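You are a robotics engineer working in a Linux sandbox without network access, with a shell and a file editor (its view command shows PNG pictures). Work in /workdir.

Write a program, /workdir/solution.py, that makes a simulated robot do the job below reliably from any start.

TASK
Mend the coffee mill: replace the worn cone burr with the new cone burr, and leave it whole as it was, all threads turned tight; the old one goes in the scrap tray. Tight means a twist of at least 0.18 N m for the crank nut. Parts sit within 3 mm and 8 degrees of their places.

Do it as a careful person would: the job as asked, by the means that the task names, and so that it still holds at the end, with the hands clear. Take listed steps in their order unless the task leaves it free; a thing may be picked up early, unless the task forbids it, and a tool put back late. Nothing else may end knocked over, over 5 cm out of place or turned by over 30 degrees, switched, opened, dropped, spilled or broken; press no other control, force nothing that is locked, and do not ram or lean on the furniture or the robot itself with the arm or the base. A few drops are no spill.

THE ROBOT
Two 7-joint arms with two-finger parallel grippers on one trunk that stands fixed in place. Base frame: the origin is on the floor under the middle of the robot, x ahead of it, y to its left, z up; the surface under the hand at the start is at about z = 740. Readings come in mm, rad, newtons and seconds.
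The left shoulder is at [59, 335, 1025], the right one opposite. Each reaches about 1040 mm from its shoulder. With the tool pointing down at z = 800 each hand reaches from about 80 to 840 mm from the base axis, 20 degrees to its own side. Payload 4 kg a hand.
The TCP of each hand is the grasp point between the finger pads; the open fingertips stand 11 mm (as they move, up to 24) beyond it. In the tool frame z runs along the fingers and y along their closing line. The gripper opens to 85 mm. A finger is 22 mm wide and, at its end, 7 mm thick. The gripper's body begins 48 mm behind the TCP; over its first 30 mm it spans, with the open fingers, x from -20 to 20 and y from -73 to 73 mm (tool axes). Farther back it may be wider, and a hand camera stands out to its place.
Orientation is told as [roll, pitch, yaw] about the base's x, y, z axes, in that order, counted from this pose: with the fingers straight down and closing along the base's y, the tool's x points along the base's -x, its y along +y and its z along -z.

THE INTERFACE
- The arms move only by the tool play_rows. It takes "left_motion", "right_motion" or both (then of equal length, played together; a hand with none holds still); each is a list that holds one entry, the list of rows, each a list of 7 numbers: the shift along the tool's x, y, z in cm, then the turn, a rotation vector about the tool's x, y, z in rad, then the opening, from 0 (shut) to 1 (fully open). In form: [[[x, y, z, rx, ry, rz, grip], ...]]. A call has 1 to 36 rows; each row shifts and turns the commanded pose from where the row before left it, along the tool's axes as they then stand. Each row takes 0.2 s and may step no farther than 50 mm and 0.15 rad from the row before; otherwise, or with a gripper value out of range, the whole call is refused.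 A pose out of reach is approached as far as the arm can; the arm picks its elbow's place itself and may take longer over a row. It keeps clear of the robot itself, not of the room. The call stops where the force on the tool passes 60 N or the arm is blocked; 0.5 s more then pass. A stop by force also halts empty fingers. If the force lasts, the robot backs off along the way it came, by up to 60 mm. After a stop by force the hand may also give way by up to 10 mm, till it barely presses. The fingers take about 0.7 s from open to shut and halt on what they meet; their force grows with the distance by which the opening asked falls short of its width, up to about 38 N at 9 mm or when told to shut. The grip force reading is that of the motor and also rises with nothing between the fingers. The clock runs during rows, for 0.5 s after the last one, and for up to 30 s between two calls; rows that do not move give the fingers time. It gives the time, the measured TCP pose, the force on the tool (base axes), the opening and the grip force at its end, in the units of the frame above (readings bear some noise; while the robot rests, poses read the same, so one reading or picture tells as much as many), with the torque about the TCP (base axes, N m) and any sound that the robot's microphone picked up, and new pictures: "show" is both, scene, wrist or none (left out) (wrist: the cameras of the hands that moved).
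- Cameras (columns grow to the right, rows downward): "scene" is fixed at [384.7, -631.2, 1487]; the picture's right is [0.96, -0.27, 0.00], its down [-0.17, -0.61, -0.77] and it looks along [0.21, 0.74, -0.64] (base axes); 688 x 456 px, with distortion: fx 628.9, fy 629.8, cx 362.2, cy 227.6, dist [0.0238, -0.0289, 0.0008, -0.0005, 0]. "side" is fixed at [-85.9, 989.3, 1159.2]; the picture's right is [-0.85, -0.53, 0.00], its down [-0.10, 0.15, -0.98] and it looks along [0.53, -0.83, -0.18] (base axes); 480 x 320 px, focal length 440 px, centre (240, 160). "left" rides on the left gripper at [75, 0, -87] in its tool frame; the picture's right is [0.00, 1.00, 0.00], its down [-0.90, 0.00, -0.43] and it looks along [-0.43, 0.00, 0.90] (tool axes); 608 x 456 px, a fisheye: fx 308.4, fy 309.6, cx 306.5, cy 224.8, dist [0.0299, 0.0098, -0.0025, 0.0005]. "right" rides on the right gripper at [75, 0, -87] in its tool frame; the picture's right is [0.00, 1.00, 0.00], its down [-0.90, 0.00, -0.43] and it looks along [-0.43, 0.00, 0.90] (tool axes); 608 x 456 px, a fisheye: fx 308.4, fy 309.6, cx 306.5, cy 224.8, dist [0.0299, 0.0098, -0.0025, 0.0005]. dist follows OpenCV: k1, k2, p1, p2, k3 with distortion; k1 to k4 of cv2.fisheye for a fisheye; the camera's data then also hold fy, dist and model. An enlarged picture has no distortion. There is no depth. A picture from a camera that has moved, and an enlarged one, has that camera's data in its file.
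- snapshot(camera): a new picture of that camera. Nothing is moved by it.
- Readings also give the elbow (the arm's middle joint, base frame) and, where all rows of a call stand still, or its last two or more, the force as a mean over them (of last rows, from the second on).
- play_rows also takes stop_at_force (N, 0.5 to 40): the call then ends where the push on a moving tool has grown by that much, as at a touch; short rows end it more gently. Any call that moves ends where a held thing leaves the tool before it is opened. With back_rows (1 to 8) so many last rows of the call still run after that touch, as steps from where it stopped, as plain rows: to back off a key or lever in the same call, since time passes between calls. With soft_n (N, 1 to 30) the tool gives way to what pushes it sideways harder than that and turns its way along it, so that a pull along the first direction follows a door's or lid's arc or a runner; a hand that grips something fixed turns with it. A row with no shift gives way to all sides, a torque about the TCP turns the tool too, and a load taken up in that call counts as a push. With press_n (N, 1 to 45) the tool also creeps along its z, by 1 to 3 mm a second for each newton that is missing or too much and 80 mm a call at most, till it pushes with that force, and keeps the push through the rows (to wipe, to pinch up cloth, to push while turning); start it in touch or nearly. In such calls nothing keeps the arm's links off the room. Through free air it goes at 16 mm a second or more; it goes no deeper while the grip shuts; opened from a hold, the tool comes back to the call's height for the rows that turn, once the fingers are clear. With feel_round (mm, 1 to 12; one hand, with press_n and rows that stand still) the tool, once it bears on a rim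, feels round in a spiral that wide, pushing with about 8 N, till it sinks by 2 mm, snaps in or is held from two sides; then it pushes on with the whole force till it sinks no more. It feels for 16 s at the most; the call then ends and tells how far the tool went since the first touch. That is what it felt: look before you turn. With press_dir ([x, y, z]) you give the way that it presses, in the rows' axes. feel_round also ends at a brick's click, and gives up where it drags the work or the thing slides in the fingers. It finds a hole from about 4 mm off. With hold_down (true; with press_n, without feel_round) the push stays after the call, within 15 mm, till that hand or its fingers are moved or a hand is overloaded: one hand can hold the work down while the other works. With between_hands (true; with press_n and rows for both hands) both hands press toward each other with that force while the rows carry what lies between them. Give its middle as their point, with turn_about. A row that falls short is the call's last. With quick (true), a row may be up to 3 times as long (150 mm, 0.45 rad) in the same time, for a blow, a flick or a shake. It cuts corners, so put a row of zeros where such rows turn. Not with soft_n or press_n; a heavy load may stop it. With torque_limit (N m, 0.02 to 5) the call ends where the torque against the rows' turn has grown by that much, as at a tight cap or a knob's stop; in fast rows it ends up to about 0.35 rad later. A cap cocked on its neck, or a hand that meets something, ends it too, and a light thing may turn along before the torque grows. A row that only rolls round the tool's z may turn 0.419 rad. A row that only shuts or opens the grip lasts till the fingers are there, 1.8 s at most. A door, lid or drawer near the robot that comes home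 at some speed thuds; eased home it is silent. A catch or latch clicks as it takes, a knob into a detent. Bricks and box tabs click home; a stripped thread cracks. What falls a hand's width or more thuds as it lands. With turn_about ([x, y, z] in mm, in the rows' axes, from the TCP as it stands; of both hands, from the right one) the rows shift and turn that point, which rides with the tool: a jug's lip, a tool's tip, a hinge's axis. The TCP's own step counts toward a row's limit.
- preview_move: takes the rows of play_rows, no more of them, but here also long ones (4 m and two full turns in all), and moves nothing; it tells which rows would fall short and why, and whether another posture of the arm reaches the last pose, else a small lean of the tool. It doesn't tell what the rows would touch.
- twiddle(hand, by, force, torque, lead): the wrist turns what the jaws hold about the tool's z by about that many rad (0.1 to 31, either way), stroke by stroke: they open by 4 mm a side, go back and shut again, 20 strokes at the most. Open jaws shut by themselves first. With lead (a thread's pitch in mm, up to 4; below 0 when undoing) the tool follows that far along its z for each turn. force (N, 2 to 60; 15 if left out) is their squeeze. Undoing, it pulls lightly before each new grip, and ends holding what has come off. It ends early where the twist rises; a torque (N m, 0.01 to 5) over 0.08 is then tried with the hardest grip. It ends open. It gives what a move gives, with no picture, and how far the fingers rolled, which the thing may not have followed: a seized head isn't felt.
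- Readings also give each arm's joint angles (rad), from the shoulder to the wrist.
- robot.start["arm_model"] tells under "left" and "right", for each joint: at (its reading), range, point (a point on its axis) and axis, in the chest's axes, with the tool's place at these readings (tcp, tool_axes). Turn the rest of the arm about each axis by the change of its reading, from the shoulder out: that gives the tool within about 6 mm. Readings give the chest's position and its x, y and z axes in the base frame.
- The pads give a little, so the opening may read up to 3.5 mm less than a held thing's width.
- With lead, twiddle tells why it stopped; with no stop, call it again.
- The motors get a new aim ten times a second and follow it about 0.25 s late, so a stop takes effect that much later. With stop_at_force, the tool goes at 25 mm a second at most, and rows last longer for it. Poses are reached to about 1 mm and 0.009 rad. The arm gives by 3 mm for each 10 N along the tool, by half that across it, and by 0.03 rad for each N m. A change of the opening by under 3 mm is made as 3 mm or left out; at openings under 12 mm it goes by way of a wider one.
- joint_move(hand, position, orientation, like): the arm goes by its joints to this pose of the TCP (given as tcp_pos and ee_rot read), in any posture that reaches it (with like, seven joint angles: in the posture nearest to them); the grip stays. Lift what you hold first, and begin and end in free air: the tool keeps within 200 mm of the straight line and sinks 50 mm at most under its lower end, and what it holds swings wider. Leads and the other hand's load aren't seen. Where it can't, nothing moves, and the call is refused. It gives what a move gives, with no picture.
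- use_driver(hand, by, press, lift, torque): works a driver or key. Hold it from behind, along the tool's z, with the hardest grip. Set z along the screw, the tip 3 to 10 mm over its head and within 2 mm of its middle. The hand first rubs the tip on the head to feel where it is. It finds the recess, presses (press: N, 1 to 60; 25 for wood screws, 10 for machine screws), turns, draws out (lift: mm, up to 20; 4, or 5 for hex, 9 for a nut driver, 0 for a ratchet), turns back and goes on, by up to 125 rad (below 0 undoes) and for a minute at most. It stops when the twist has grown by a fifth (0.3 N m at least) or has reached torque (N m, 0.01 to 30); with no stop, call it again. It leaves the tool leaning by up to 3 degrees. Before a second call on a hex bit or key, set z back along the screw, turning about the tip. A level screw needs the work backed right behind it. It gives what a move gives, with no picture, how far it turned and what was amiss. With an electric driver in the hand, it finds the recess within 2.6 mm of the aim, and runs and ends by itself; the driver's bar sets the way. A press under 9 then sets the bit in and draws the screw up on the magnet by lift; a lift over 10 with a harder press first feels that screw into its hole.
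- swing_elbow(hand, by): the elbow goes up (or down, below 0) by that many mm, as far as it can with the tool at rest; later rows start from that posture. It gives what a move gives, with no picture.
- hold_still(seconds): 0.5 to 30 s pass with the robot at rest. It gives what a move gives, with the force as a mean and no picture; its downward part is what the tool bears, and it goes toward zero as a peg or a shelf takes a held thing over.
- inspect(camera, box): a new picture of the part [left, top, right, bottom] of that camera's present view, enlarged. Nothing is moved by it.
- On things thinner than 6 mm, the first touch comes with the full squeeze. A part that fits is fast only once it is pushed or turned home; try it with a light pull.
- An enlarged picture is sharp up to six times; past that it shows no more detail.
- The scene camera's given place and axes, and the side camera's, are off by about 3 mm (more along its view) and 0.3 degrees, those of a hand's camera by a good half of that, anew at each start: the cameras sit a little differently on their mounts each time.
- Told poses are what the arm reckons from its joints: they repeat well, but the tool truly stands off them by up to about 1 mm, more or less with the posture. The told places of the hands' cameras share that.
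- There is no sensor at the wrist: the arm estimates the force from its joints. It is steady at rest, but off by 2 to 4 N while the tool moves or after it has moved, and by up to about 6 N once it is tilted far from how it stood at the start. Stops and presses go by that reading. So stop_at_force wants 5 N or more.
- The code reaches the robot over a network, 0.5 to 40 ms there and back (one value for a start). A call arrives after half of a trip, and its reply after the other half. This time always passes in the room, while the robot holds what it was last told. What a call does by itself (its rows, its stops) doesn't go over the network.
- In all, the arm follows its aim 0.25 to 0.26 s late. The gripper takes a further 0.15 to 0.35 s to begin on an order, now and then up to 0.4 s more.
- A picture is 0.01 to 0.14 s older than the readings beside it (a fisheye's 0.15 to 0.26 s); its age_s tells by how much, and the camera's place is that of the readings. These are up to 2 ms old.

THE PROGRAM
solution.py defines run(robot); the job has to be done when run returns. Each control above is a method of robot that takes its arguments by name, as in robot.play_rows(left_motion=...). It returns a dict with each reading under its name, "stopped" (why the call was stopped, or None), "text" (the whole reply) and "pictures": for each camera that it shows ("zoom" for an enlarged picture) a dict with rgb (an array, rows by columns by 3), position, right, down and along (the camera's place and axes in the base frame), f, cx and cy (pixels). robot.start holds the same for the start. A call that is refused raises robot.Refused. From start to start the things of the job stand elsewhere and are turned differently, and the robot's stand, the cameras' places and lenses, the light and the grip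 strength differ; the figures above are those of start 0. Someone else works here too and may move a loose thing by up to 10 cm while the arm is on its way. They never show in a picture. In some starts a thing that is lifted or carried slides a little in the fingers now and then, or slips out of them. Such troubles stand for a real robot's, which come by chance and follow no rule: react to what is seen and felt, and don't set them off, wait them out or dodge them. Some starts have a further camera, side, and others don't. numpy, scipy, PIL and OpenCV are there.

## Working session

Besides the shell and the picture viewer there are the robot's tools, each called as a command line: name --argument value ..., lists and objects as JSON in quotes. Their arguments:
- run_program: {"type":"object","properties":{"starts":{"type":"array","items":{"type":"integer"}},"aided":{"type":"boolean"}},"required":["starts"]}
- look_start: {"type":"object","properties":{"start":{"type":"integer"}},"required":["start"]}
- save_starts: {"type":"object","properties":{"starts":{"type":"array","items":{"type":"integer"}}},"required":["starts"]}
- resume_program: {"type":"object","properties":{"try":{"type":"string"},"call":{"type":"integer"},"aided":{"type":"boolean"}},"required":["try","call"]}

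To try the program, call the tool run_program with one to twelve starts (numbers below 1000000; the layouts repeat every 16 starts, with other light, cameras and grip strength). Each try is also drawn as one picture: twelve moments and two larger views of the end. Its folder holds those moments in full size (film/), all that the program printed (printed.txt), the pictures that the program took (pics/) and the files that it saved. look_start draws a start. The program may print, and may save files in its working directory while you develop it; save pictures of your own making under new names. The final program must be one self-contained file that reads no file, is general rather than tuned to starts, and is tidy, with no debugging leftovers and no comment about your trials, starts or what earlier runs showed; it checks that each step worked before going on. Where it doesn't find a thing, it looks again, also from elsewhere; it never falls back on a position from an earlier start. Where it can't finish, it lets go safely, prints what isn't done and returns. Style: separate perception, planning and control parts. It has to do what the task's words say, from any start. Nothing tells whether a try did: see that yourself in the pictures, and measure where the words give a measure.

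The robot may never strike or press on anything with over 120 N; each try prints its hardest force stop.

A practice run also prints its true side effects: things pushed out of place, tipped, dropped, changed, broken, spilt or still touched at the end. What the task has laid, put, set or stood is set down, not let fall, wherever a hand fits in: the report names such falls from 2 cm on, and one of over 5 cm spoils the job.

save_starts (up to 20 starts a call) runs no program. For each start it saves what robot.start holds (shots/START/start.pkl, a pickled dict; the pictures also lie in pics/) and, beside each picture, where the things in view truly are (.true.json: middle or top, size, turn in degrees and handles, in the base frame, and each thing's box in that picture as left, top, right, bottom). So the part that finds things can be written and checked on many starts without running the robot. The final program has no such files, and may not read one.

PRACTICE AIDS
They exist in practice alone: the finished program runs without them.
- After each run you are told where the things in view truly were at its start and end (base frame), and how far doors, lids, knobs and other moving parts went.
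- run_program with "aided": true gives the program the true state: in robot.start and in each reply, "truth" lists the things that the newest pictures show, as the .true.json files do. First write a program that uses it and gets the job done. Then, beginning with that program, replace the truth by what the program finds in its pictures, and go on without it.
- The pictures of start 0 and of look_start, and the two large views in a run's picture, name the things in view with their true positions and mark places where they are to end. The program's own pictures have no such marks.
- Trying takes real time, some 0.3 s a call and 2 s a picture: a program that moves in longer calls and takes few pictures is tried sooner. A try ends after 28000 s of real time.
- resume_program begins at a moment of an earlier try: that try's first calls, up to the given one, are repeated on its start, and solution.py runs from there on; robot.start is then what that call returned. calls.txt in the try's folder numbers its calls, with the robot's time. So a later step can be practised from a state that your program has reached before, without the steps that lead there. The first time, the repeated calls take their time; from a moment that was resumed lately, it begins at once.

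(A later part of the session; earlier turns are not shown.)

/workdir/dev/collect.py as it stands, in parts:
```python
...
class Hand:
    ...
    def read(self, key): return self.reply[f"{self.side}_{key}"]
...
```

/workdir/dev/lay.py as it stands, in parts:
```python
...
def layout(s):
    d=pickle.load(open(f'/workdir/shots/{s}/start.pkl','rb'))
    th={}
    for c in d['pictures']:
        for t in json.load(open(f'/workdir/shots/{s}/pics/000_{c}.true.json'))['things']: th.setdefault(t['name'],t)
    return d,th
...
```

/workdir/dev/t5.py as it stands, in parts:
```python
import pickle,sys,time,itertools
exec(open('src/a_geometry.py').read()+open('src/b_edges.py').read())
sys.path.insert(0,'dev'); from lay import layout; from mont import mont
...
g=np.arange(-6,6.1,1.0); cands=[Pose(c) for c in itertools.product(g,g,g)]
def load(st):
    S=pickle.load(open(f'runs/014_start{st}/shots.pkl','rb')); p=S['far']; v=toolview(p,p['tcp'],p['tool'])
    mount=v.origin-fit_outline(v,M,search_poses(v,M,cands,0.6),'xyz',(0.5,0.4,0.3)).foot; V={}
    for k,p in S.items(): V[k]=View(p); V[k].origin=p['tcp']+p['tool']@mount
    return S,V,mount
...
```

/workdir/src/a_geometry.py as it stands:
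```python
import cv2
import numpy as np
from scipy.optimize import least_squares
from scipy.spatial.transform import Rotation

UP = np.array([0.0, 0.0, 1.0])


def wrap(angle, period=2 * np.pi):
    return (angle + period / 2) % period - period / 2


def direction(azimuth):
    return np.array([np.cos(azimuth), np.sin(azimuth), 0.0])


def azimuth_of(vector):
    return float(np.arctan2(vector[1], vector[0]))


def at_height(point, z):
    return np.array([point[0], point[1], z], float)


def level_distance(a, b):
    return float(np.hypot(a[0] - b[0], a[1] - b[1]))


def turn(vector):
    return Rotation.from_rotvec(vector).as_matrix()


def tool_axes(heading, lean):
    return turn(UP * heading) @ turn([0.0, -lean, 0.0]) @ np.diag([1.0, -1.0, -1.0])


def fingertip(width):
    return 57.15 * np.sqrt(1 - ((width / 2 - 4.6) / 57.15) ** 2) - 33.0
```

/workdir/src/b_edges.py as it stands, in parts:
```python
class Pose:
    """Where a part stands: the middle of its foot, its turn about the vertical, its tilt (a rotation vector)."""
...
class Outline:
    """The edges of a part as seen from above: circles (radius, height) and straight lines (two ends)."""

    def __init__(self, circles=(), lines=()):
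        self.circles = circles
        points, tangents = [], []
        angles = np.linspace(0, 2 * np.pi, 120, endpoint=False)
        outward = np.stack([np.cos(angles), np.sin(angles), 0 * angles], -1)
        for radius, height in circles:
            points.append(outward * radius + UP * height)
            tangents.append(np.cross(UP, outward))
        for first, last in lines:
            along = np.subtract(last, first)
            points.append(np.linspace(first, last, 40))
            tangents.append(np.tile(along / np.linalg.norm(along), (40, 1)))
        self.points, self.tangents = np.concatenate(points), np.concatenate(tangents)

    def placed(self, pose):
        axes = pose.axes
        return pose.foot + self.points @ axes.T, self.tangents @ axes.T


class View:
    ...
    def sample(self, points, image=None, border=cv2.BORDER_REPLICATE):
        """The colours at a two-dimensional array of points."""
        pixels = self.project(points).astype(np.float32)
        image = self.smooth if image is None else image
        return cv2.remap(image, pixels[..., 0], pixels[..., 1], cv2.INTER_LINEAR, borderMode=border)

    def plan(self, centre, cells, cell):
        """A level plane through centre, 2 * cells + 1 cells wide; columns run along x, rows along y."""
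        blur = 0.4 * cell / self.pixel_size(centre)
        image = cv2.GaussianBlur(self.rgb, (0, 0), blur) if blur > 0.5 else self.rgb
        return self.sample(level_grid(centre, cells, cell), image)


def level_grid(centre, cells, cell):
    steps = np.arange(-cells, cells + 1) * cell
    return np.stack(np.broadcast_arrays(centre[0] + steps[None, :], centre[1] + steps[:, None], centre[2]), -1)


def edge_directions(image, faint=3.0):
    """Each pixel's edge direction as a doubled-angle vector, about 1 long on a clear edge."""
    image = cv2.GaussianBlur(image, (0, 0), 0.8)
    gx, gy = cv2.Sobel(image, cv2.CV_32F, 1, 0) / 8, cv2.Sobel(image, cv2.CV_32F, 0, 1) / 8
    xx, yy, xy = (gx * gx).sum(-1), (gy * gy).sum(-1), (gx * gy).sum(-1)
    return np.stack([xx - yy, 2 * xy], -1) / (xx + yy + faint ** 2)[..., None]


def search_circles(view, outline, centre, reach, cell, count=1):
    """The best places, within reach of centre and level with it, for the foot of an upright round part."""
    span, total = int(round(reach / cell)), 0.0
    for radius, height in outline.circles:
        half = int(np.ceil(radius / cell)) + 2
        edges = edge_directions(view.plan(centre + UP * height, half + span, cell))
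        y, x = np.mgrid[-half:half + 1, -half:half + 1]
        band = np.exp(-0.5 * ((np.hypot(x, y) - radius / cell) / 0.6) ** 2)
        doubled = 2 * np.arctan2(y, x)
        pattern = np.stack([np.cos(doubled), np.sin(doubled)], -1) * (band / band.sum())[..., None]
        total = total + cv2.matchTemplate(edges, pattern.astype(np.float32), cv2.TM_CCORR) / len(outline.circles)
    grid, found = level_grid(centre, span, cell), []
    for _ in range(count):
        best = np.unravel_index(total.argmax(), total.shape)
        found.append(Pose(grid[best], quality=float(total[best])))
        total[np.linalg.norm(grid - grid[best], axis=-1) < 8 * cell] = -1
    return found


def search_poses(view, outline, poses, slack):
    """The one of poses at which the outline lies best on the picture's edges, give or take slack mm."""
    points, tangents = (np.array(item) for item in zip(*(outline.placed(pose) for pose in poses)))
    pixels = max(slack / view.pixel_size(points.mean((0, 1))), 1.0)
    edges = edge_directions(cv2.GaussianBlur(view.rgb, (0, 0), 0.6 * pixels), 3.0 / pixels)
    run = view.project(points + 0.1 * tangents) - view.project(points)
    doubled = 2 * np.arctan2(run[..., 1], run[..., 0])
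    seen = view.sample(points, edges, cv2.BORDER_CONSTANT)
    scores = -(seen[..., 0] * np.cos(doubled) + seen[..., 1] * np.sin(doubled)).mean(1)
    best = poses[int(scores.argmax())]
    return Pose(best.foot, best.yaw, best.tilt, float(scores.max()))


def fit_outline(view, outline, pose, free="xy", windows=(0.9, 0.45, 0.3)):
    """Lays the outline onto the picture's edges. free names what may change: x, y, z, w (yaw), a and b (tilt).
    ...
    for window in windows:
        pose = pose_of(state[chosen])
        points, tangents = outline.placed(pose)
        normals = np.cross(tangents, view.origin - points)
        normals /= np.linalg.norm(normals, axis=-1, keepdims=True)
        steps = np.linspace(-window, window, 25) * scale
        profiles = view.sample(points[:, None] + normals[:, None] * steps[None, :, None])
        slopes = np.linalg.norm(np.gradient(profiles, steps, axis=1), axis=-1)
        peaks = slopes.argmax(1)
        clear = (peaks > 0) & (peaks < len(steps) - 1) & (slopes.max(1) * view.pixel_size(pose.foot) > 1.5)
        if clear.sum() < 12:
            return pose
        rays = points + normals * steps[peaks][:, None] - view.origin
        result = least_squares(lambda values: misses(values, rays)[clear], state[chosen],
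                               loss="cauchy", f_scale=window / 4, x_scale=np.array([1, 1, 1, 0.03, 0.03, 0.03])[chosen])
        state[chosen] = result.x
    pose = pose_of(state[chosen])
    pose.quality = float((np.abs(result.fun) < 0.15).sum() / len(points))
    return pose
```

View /workdir/dev/m1.png

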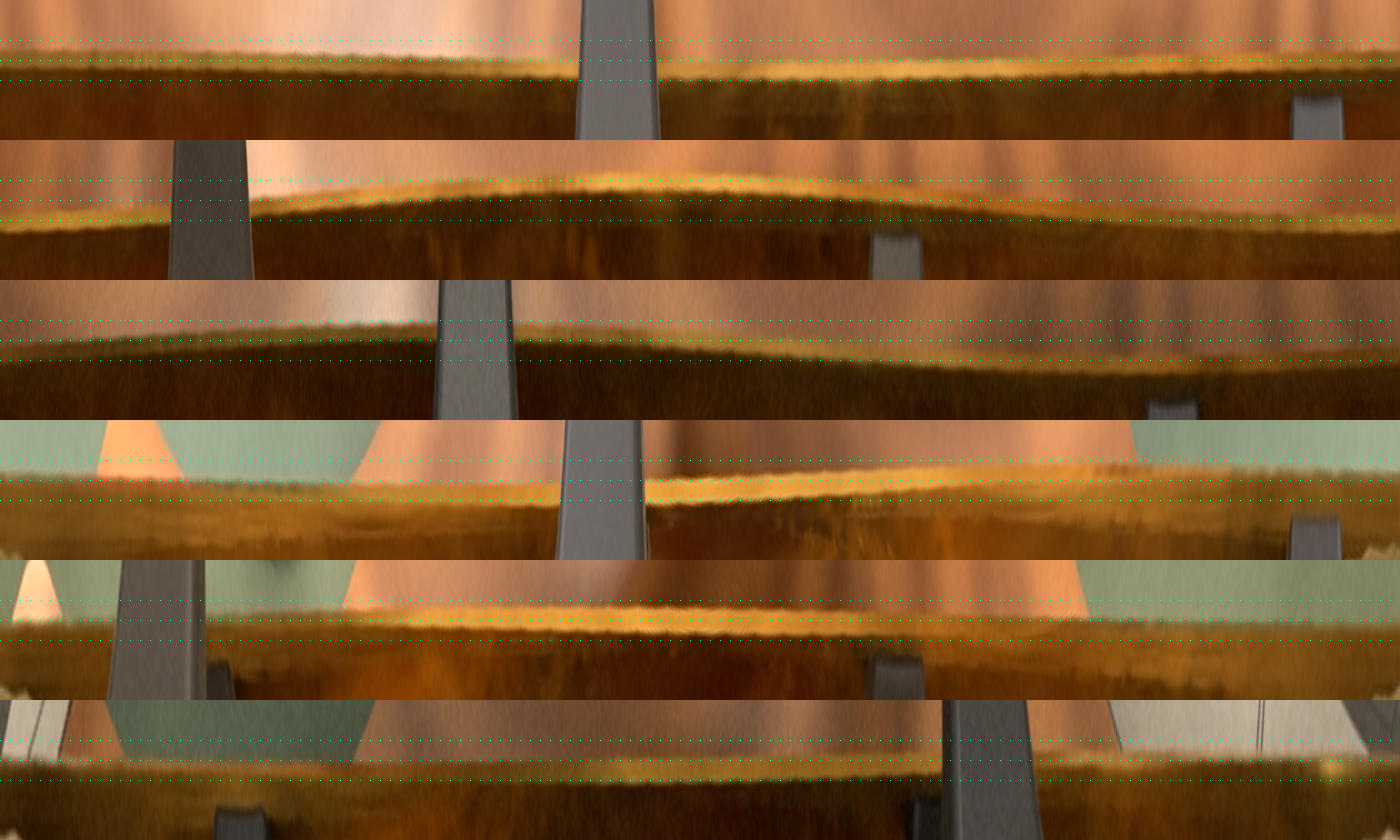

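```bash
cd /workdir; python3 - <<'E'
s=open('src/b_edges.py').read()
s=s.replace('''    """The edges of a part as seen from above: circles (radius, height) and straight lines (two ends)."""

    def __init__(self, circles=(), lines=()):
        self.circles = circles
''','''    """The edges of a part: circles (radius, height) and straight lines (two ends).

    A silhouette is matched to the outermost edge near it, any other outline to the strongest."""

    def __init__(self, circles=(), lines=(), silhouette=False):
        self.circles, self.silhouette = circles, silhouette
''')
s=s.replace('''        peaks = slopes.argmax(1)
''','''        peaks = slopes.argmax(1)
        if outline.silhouette:
            crests = (slopes > np.roll(slopes, 1, 1)) & (slopes >= np.roll(slopes, -1, 1))
            peaks = (np.arange(len(steps)) * (crests & (slopes > 0.3 * slopes.max(1, keepdims=True)))).argmax(1)
''')
open('src/b_edges.py','w').write(s)
E
cat > dev/t7.py <<'E'
exec(open('dev/t5.py').read().split("if __name__")[0])
RIM=Outline([(45,40)],silhouette=True)
def peaks(s,g,n=3):
    i=[k for k in range(1,len(g)-1) if g[k]>g[k-1] and g[k]>=g[k+1]]; i=sorted(i,key=lambda k:-g[k])[:n]
    return ' '.join(f'{s[k]:.1f}({g[k]:.0f})' for k in sorted(i))
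for st in range(1,8):
    S,V,mount=load(st); _,T=layout(st); m=at_height(T['coffee mill']['centre'],826); yaw=np.radians(T['coffee mill']['yaw'])
    F={k:fit_outline(V[k],RIM,search_circles(V[k],RIM,m,5,0.4)[0],'xyz',(1.2,0.8,0.4)) for k in('topzz','v0z','v1z','v2z','mill')}
    print(st,*[f"{k} {np.round(F[k].foot-m,1)} {F[k].quality:.2f}" for k in F])
    if st in (1,3,4):
        v=V['topzz']; q=F['topzz']; d=direction(yaw); n=np.cross(UP,d)
        def line(z,a,b,lo,hi,dd=d,nn=n,k=4):
            s=np.arange(lo,hi,0.1); P=q.foot+UP*(z-826)+np.linspace(a,b,30)[:,None,None]*dd+s[None,:,None]*nn
            return peaks(s,np.linalg.norm(np.gradient(v.sample(P).mean(0),s,axis=0),axis=-1),k)
        s=np.arange(17,26,0.1); a=np.linspace(0,2*np.pi,120); P=q.foot+UP*8+s[None,:,None]*np.stack([np.cos(a),np.sin(a),0*a],-1)[:,None]
        print('   throat',peaks(s,np.linalg.norm(np.gradient(v.sample(P).mean(0),s,axis=0),axis=-1),3),'| arm',line(892,20,40,-10,10),'| bar',line(864,-40,-20,-9,9))
        v=V['topz']; print('   plate',line(815,-45,45,55,68,k=1),line(815,-45,45,-68,-55,k=1),line(815,-45,45,55,68,n,d,1),line(815,-45,45,-68,-55,n,d,1))
E
python3 dev/t7.py
```

```text
1 topzz [ 0.4 -1.8 -1. ] 0.48 v0z [ 1.3 -1.1  1.5] 0.77 v1z [ 0.3 -1.9  1.3] 0.78 v2z [-0.2 -1.   1.1] 0.66 mill [-1.3 -1.6  4.3] 0.58
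   throat 20.0(27) 21.5(20) 22.5(32) | arm -6.8(38) -5.6(19) 6.9(39) 7.4(59) | bar -8.7(3) -4.6(52) 4.4(53) 5.1(36)
   plate 62.6(34) -61.8(27) 61.7(25) -62.7(29)
2 topzz [-0.5  0.2 -1.4] 0.62 v0z [0.3 0.3 1. ] 0.82 v1z [-0.4  0.3  1. ] 0.72 v2z [-0.1  0.8  0.5] 0.81 mill [-0.8  0.3  2.4] 0.72
3 topzz [-0.4 -1.6 -1. ] 0.63 v0z [ 1.  -1.1  1.1] 0.78 v1z [-0.2 -1.4  1.2] 0.70 v2z [ 0.3 -0.5  0.9] 0.80 mill [-0.6 -1.8  2. ] 0.69
   throat 19.6(76) 21.7(71) 22.6(32) | arm -6.6(77) -5.7(67) 6.2(61) 7.6(63) | bar -4.2(98) -3.6(20) 4.9(76) 5.6(45)
   plate 63.0(36) -61.6(60) 62.4(33) -62.2(49)
4 topzz [ 0.8 -0.2 -0.4] 0.56 v0z [ 1.2 -0.   1.1] 0.78 v1z [ 0.2 -0.6  0.6] 0.75 v2z [-0.3  0.6  0.7] 0.74 mill [-0.4  0.1  2.9] 0.65
   throat 19.7(37) 21.7(38) 22.6(51) | arm -6.8(60) 6.1(32) 7.0(52) 7.4(82) | bar -4.7(43) -4.1(40) 4.8(57) 5.6(41)
   plate 62.8(35) -61.7(41) 61.8(35) -62.7(41)
5 topzz [-0.5 -1.  -0.6] 0.57 v0z [ 0.7 -0.4  1.4] 0.78 v1z [ 0.   0.9 -0.7] 0.61 v2z [ 0.2  0.6 -0.4] 0.72 mill [-0.1 -0.6  2.9] 0.69
6 topzz [-0.4 -0.6 -1.5] 0.57 v0z [0.4 0.3 0.4] 0.73 v1z [-0.2 -0.   0.9] 0.68 v2z [-0.2  0.4  0.4] 0.67 mill [-0.3  0.3  1.5] 0.68
7 topzz [ 0.4  1.  -0.7] 0.58 v0z [ 1.3 -0.1  1.6] 0.82 v1z [ 0.6 -0.7  1.2] 0.69 v2z [-0.1  0.1  0.9] 0.76 mill [-0.3  0.4  2.6] 0.66
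```

```bash
cd /workdir; python3 - <<'E'
s=open('src/b_edges.py').read()
i=s.index('def search_circles'); j=s.index('def search_poses')
s=s[:i]+'''def search_level(view, outline, centre, reach, cell, yaws=(0.0,), count=1):
    """The best poses of an upright part whose foot is level with centre and within reach of it."""
    span = int(round(reach / cell))
    half = int(np.linalg.norm(outline.points[:, :2], axis=1).max() / cell) + 3
    layers = {height: edge_directions(view.plan(centre + UP * height, half + span, cell))
              for height in np.unique(outline.points[:, 2])}
    scores = np.zeros((len(yaws), 2 * span + 1, 2 * span + 1))
    for score, yaw in zip(scores, yaws):
        points, tangents = outline.placed(Pose((0, 0, 0), yaw))
        columns, rows = np.round(points[:, :2].T / cell).astype(int) + half
        doubled = 2 * np.arctan2(tangents[:, 1], tangents[:, 0])
        wanted = -np.stack([np.cos(doubled), np.sin(doubled)], -1) / len(points)
        for height, edges in layers.items():
            pattern, mine = np.zeros((2 * half + 1, 2 * half + 1, 2), np.float32), outline.points[:, 2] == height
            np.add.at(pattern, (rows[mine], columns[mine]), wanted[mine])
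            score += cv2.matchTemplate(edges, cv2.GaussianBlur(pattern, (0, 0), 0.55), cv2.TM_CCORR)
    grid, found = level_grid(centre, span, cell), []
    for _ in range(count):
        layer, row, column = np.unravel_index(scores.argmax(), scores.shape)
        found.append(Pose(grid[row, column], float(yaws[layer]), quality=float(scores.max())))
        scores[:, np.linalg.norm(grid - grid[row, column], axis=-1) < 8 * cell] = -1
    return found


'''+s[j:]
open('src/b_edges.py','w').write(s)
E
cat > dev/t8.py <<'E'
exec(open('dev/t5.py').read().split("if __name__")[0])
def box(a,b,h,c=8): return [((a,-b+c,h),(a,b-c,h)),((a-c,b,h),(-a+c,b,h)),((-a,b-c,h),(-a,-b+c,h)),((-a+c,-b,h),(a-c,-b,h))]
PL=Outline(lines=box(62,62,75),silhouette=True); TR=Outline(lines=box(47,39.5,20)); CONE=Outline([(4.33,40),(7.0,40)])
for st in range(1,8):
    S,V,mount=load(st); _,T=layout(st); m=at_height(T['coffee mill']['centre'],740); yaw=np.radians(T['coffee mill']['yaw'])
    t=time.time(); G=search_level(V['far'],PL,np.array([640,0,740.]),230,2,np.radians(np.arange(0,90,3)),count=3); t=time.time()-t
    o=[]
    for k in('topz','mill','v0'):
        c=search_level(V[k],PL,m,3,0.5,yaw+np.radians(np.arange(-2,2.1,0.5)))[0]; p=fit_outline(V[k],PL,c,'xyzw',(1.2,0.8,0.4)); o.append(f'{k} {np.round(p.foot-m,1)} {np.degrees(p.yaw-yaw):.1f} {p.quality:.2f}')
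    print(st,round(t,1),np.round(G[0].foot-m)[:2],[round(g.quality,2) for g in G],*o)
    b=at_height(T['cone burr']['centre'],740); tr=at_height(T['scrap tray']['top'],740)
    for k in('near','far'):
        t=time.time(); G=search_level(V[k],CONE,np.array([520,0,740.]),260,1.0,count=8); H=search_level(V[k],TR,np.array([520,0,740.]),230,2,np.radians(np.arange(0,180,4)),count=3)
        print('    ',k,round(time.time()-t,1),'burr',[f"{'*' if level_distance(g.foot,b)<4 else ''}{g.quality:.2f}" for g in G[:5]],'tray',np.round(H[0].foot-tr)[:2],[round(g.quality,2) for g in H])
E
python3 dev/t8.py
```

```text
1 0.2 [136. 111.] [0.58, 0.52, 0.51] topz [ 0.7 -2.1  1.7] 0.3 0.68 mill [-7.2 -3.8 14. ] 0.2 0.57 v0 [ 2.5 -0.2  4.6] 0.3 0.77
     near 0.3 burr ['*0.93', '0.79', '0.74', '0.62', '0.58'] tray [4. 0.] [0.91, 0.66, 0.65]
     far 0.3 burr ['*0.91', '0.82', '0.70', '0.67', '0.63'] tray [ 6. -6.] [0.9, 0.65, 0.65]
2 0.1 [-27.  -9.] [0.67, 0.64, 0.62] topz [0.1 0.4 0.2] -0.1 0.91 mill [-1.2  0.4  2.9] 0.0 0.74 v0 [ 3.9 -1.7  7.9] -0.1 0.64
     near 0.3 burr ['*0.92', '0.71', '0.68', '0.51', '0.51'] tray [5. 6.] [0.89, 0.61, 0.6]
     far 0.3 burr ['0.75', '0.75', '0.63', '0.63', '0.56'] tray [5. 6.] [0.91, 0.66, 0.63]
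3 0.2 [2. 1.] [0.64, 0.6, 0.57] topz [ 0.3 -1.2  1.6] 0.1 0.84 mill [-4.7 -3.4  7.5] 0.1 0.57 v0 [ 2.3 -0.9  2.5] -0.1 0.66
     near 0.3 burr ['*0.93', '0.77', '0.50', '0.48', '0.48'] tray [ 3. -3.] [0.9, 0.76, 0.64]
     far 0.3 burr ['*0.93', '0.88', '0.68', '0.66', '0.63'] tray [ 5. -5.] [0.91, 0.69, 0.65]
4 0.2 [-22.   5.] [0.79, 0.62, 0.54] topz [1.4 0.1 1.1] 0.0 0.93 mill [-1.   0.2  3.3] 0.0 0.68 v0 [ 4.6 -0.2  7.5] -0.2 0.51
     near 0.3 burr ['*0.89', '0.82', '0.53', '0.48', '0.47'] tray [3. 2.] [0.94, 0.64, 0.64]
     far 0.3 burr ['*0.90', '0.90', '0.69', '0.68', '0.61'] tray [1. 0.] [0.95, 0.68, 0.58]
5 0.2 [3. 1.] [0.67, 0.57, 0.56] topz [ 0.2 -0.9  0.8] -0.2 0.87 mill [-0.4 -0.3  3.3] -0.4 0.69 v0 [ 2.  -0.4  1.8] -0.2 0.60
     near 0.3 burr ['*0.92', '0.66', '0.59', '0.49', '0.49'] tray [4. 4.] [0.94, 0.62, 0.62]
     far 0.3 burr ['*0.89', '0.73', '0.67', '0.62', '0.57'] tray [2. 2.] [0.96, 0.66, 0.58]
6 0.1 [-24.  -1.] [0.74, 0.66, 0.54] topz [ 0.3 -0.3  0.6] 0.2 0.87 mill [-1.9  0.3  4.1] 0.2 0.73 v0 [ 4.6  0.9 12.5] 3.8 0.38
     near 0.3 burr ['*0.94', '0.76', '0.69', '0.59', '0.54'] tray [4. 0.] [0.93, 0.65, 0.64]
     far 0.3 burr ['*0.94', '0.77', '0.76', '0.69', '0.68'] tray [ 6. -2.] [0.93, 0.7, 0.64]
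7 0.1 [-25.  -2.] [0.67, 0.63, 0.55] topz [0.7 0.5 2.2] -0.0 0.82 mill [-1.3  0.4  4.3] 0.0 0.66 v0 [2.1 1.1 4.9] -0.1 0.61
     near 0.3 burr ['*0.92', '0.90', '0.51', '0.48', '0.45'] tray [ 4. -4.] [0.9, 0.72, 0.58]
     far 0.3 burr ['*0.92', '0.91', '0.70', '0.58', '0.56'] tray [ 6. -2.] [0.9, 0.72, 0.61]
```

```bash
cd /workdir; cat > dev/t9.py <<'E'
exec(open('dev/t5.py').read().split("if __name__")[0])
def box(a,b,h,c=8): return [((a,-b+c,h),(a,b-c,h)),((a-c,b,h),(-a+c,b,h)),((-a,b-c,h),(-a,-b+c,h)),((-a+c,-b,h),(a-c,-b,h))]
RIM=Outline([(44.7,126)]); RP=Outline([(44.7,126)],box(62,62,75)); TR=Outline(lines=box(50,42.5,20))
for st in range(1,8):
    S,V,mount=load(st); _,T=layout(st); m=at_height(T['coffee mill']['centre'],740); tr=at_height(T['scrap tray']['top'],740)
    if st==1: print([t for t in S['far']['truth'] if 'tray' in t['name'] or 'leaflet' in t['name']])
    G=search_level(V['far'],RIM,np.array([640,0,740.]),230,1.5,count=3); G2=search_level(V['far'],RP,np.array([640,0,740.]),230,2,np.radians(np.arange(0,90,3)),count=3)
    G3=search_level(V['far'],RIM,np.array([640,0,755.]),230,1.5,count=3)
    H=search_level(V['near'],TR,np.array([520,0,740.]),230,2,np.radians(np.arange(0,180,4)),count=3)
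    print(st,*[(np.round(g[0].foot-m)[:2],[round(x.quality,2) for x in g]) for g in(G,G2,G3)],np.round(H[0].foot-tr)[:2],[round(g.quality,2) for g in H])
E
python3 dev/t9.py
```

```text
[{'name': 'scrap tray', 'top': [516.0, 54.0, 744.0], 'size': [94.0, 79.0], 'yaw': -90.0}, {'name': 'scrap tray', 'centre': [516.0, 54.0, 750.0], 'size': [100.0, 85.0, 20.0], 'yaw': -90.0, 'tilt': 0, 'foot_top_z': [740.0, 760.0]}]
1 (array([1., 0.]), [0.7, 0.55, 0.47]) (array([ 0., -1.]), [0.56, 0.41, 0.38]) (array([-8.,  0.]), [0.55, 0.47, 0.46]) [2. 0.] [0.96, 0.61, 0.6]
2 (array([2., 2.]), [0.76, 0.48, 0.48]) (array([1., 1.]), [0.7, 0.46, 0.42]) (array([-6., -4.]), [0.56, 0.48, 0.47]) [3. 2.] [0.95, 0.58, 0.54]
3 (array([ 4., -1.]), [0.79, 0.55, 0.54]) (array([ 2., -1.]), [0.7, 0.42, 0.4]) (array([-8., -2.]), [0.59, 0.51, 0.51]) [3. 1.] [0.97, 0.81, 0.57]
4 (array([3., 0.]), [0.74, 0.51, 0.49]) (array([2., 1.]), [0.66, 0.55, 0.39]) (array([-6.,  8.]), [0.51, 0.47, 0.46]) [3. 0.] [0.97, 0.64, 0.6]
5 (array([4., 0.]), [0.78, 0.51, 0.5]) (array([3., 1.]), [0.72, 0.4, 0.38]) (array([-8., -3.]), [0.53, 0.47, 0.47]) [4. 0.] [0.97, 0.63, 0.56]
6 (array([3., 1.]), [0.73, 0.48, 0.48]) (array([0., 1.]), [0.66, 0.49, 0.43]) (array([-9.,  4.]), [0.49, 0.47, 0.47]) [2. 0.] [0.97, 0.58, 0.57]
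7 (array([4., 0.]), [0.73, 0.52, 0.51]) (array([3., 2.]), [0.66, 0.42, 0.4]) (array([-5., -3.]), [0.58, 0.51, 0.47]) [0. 0.] [0.96, 0.78, 0.51]
```

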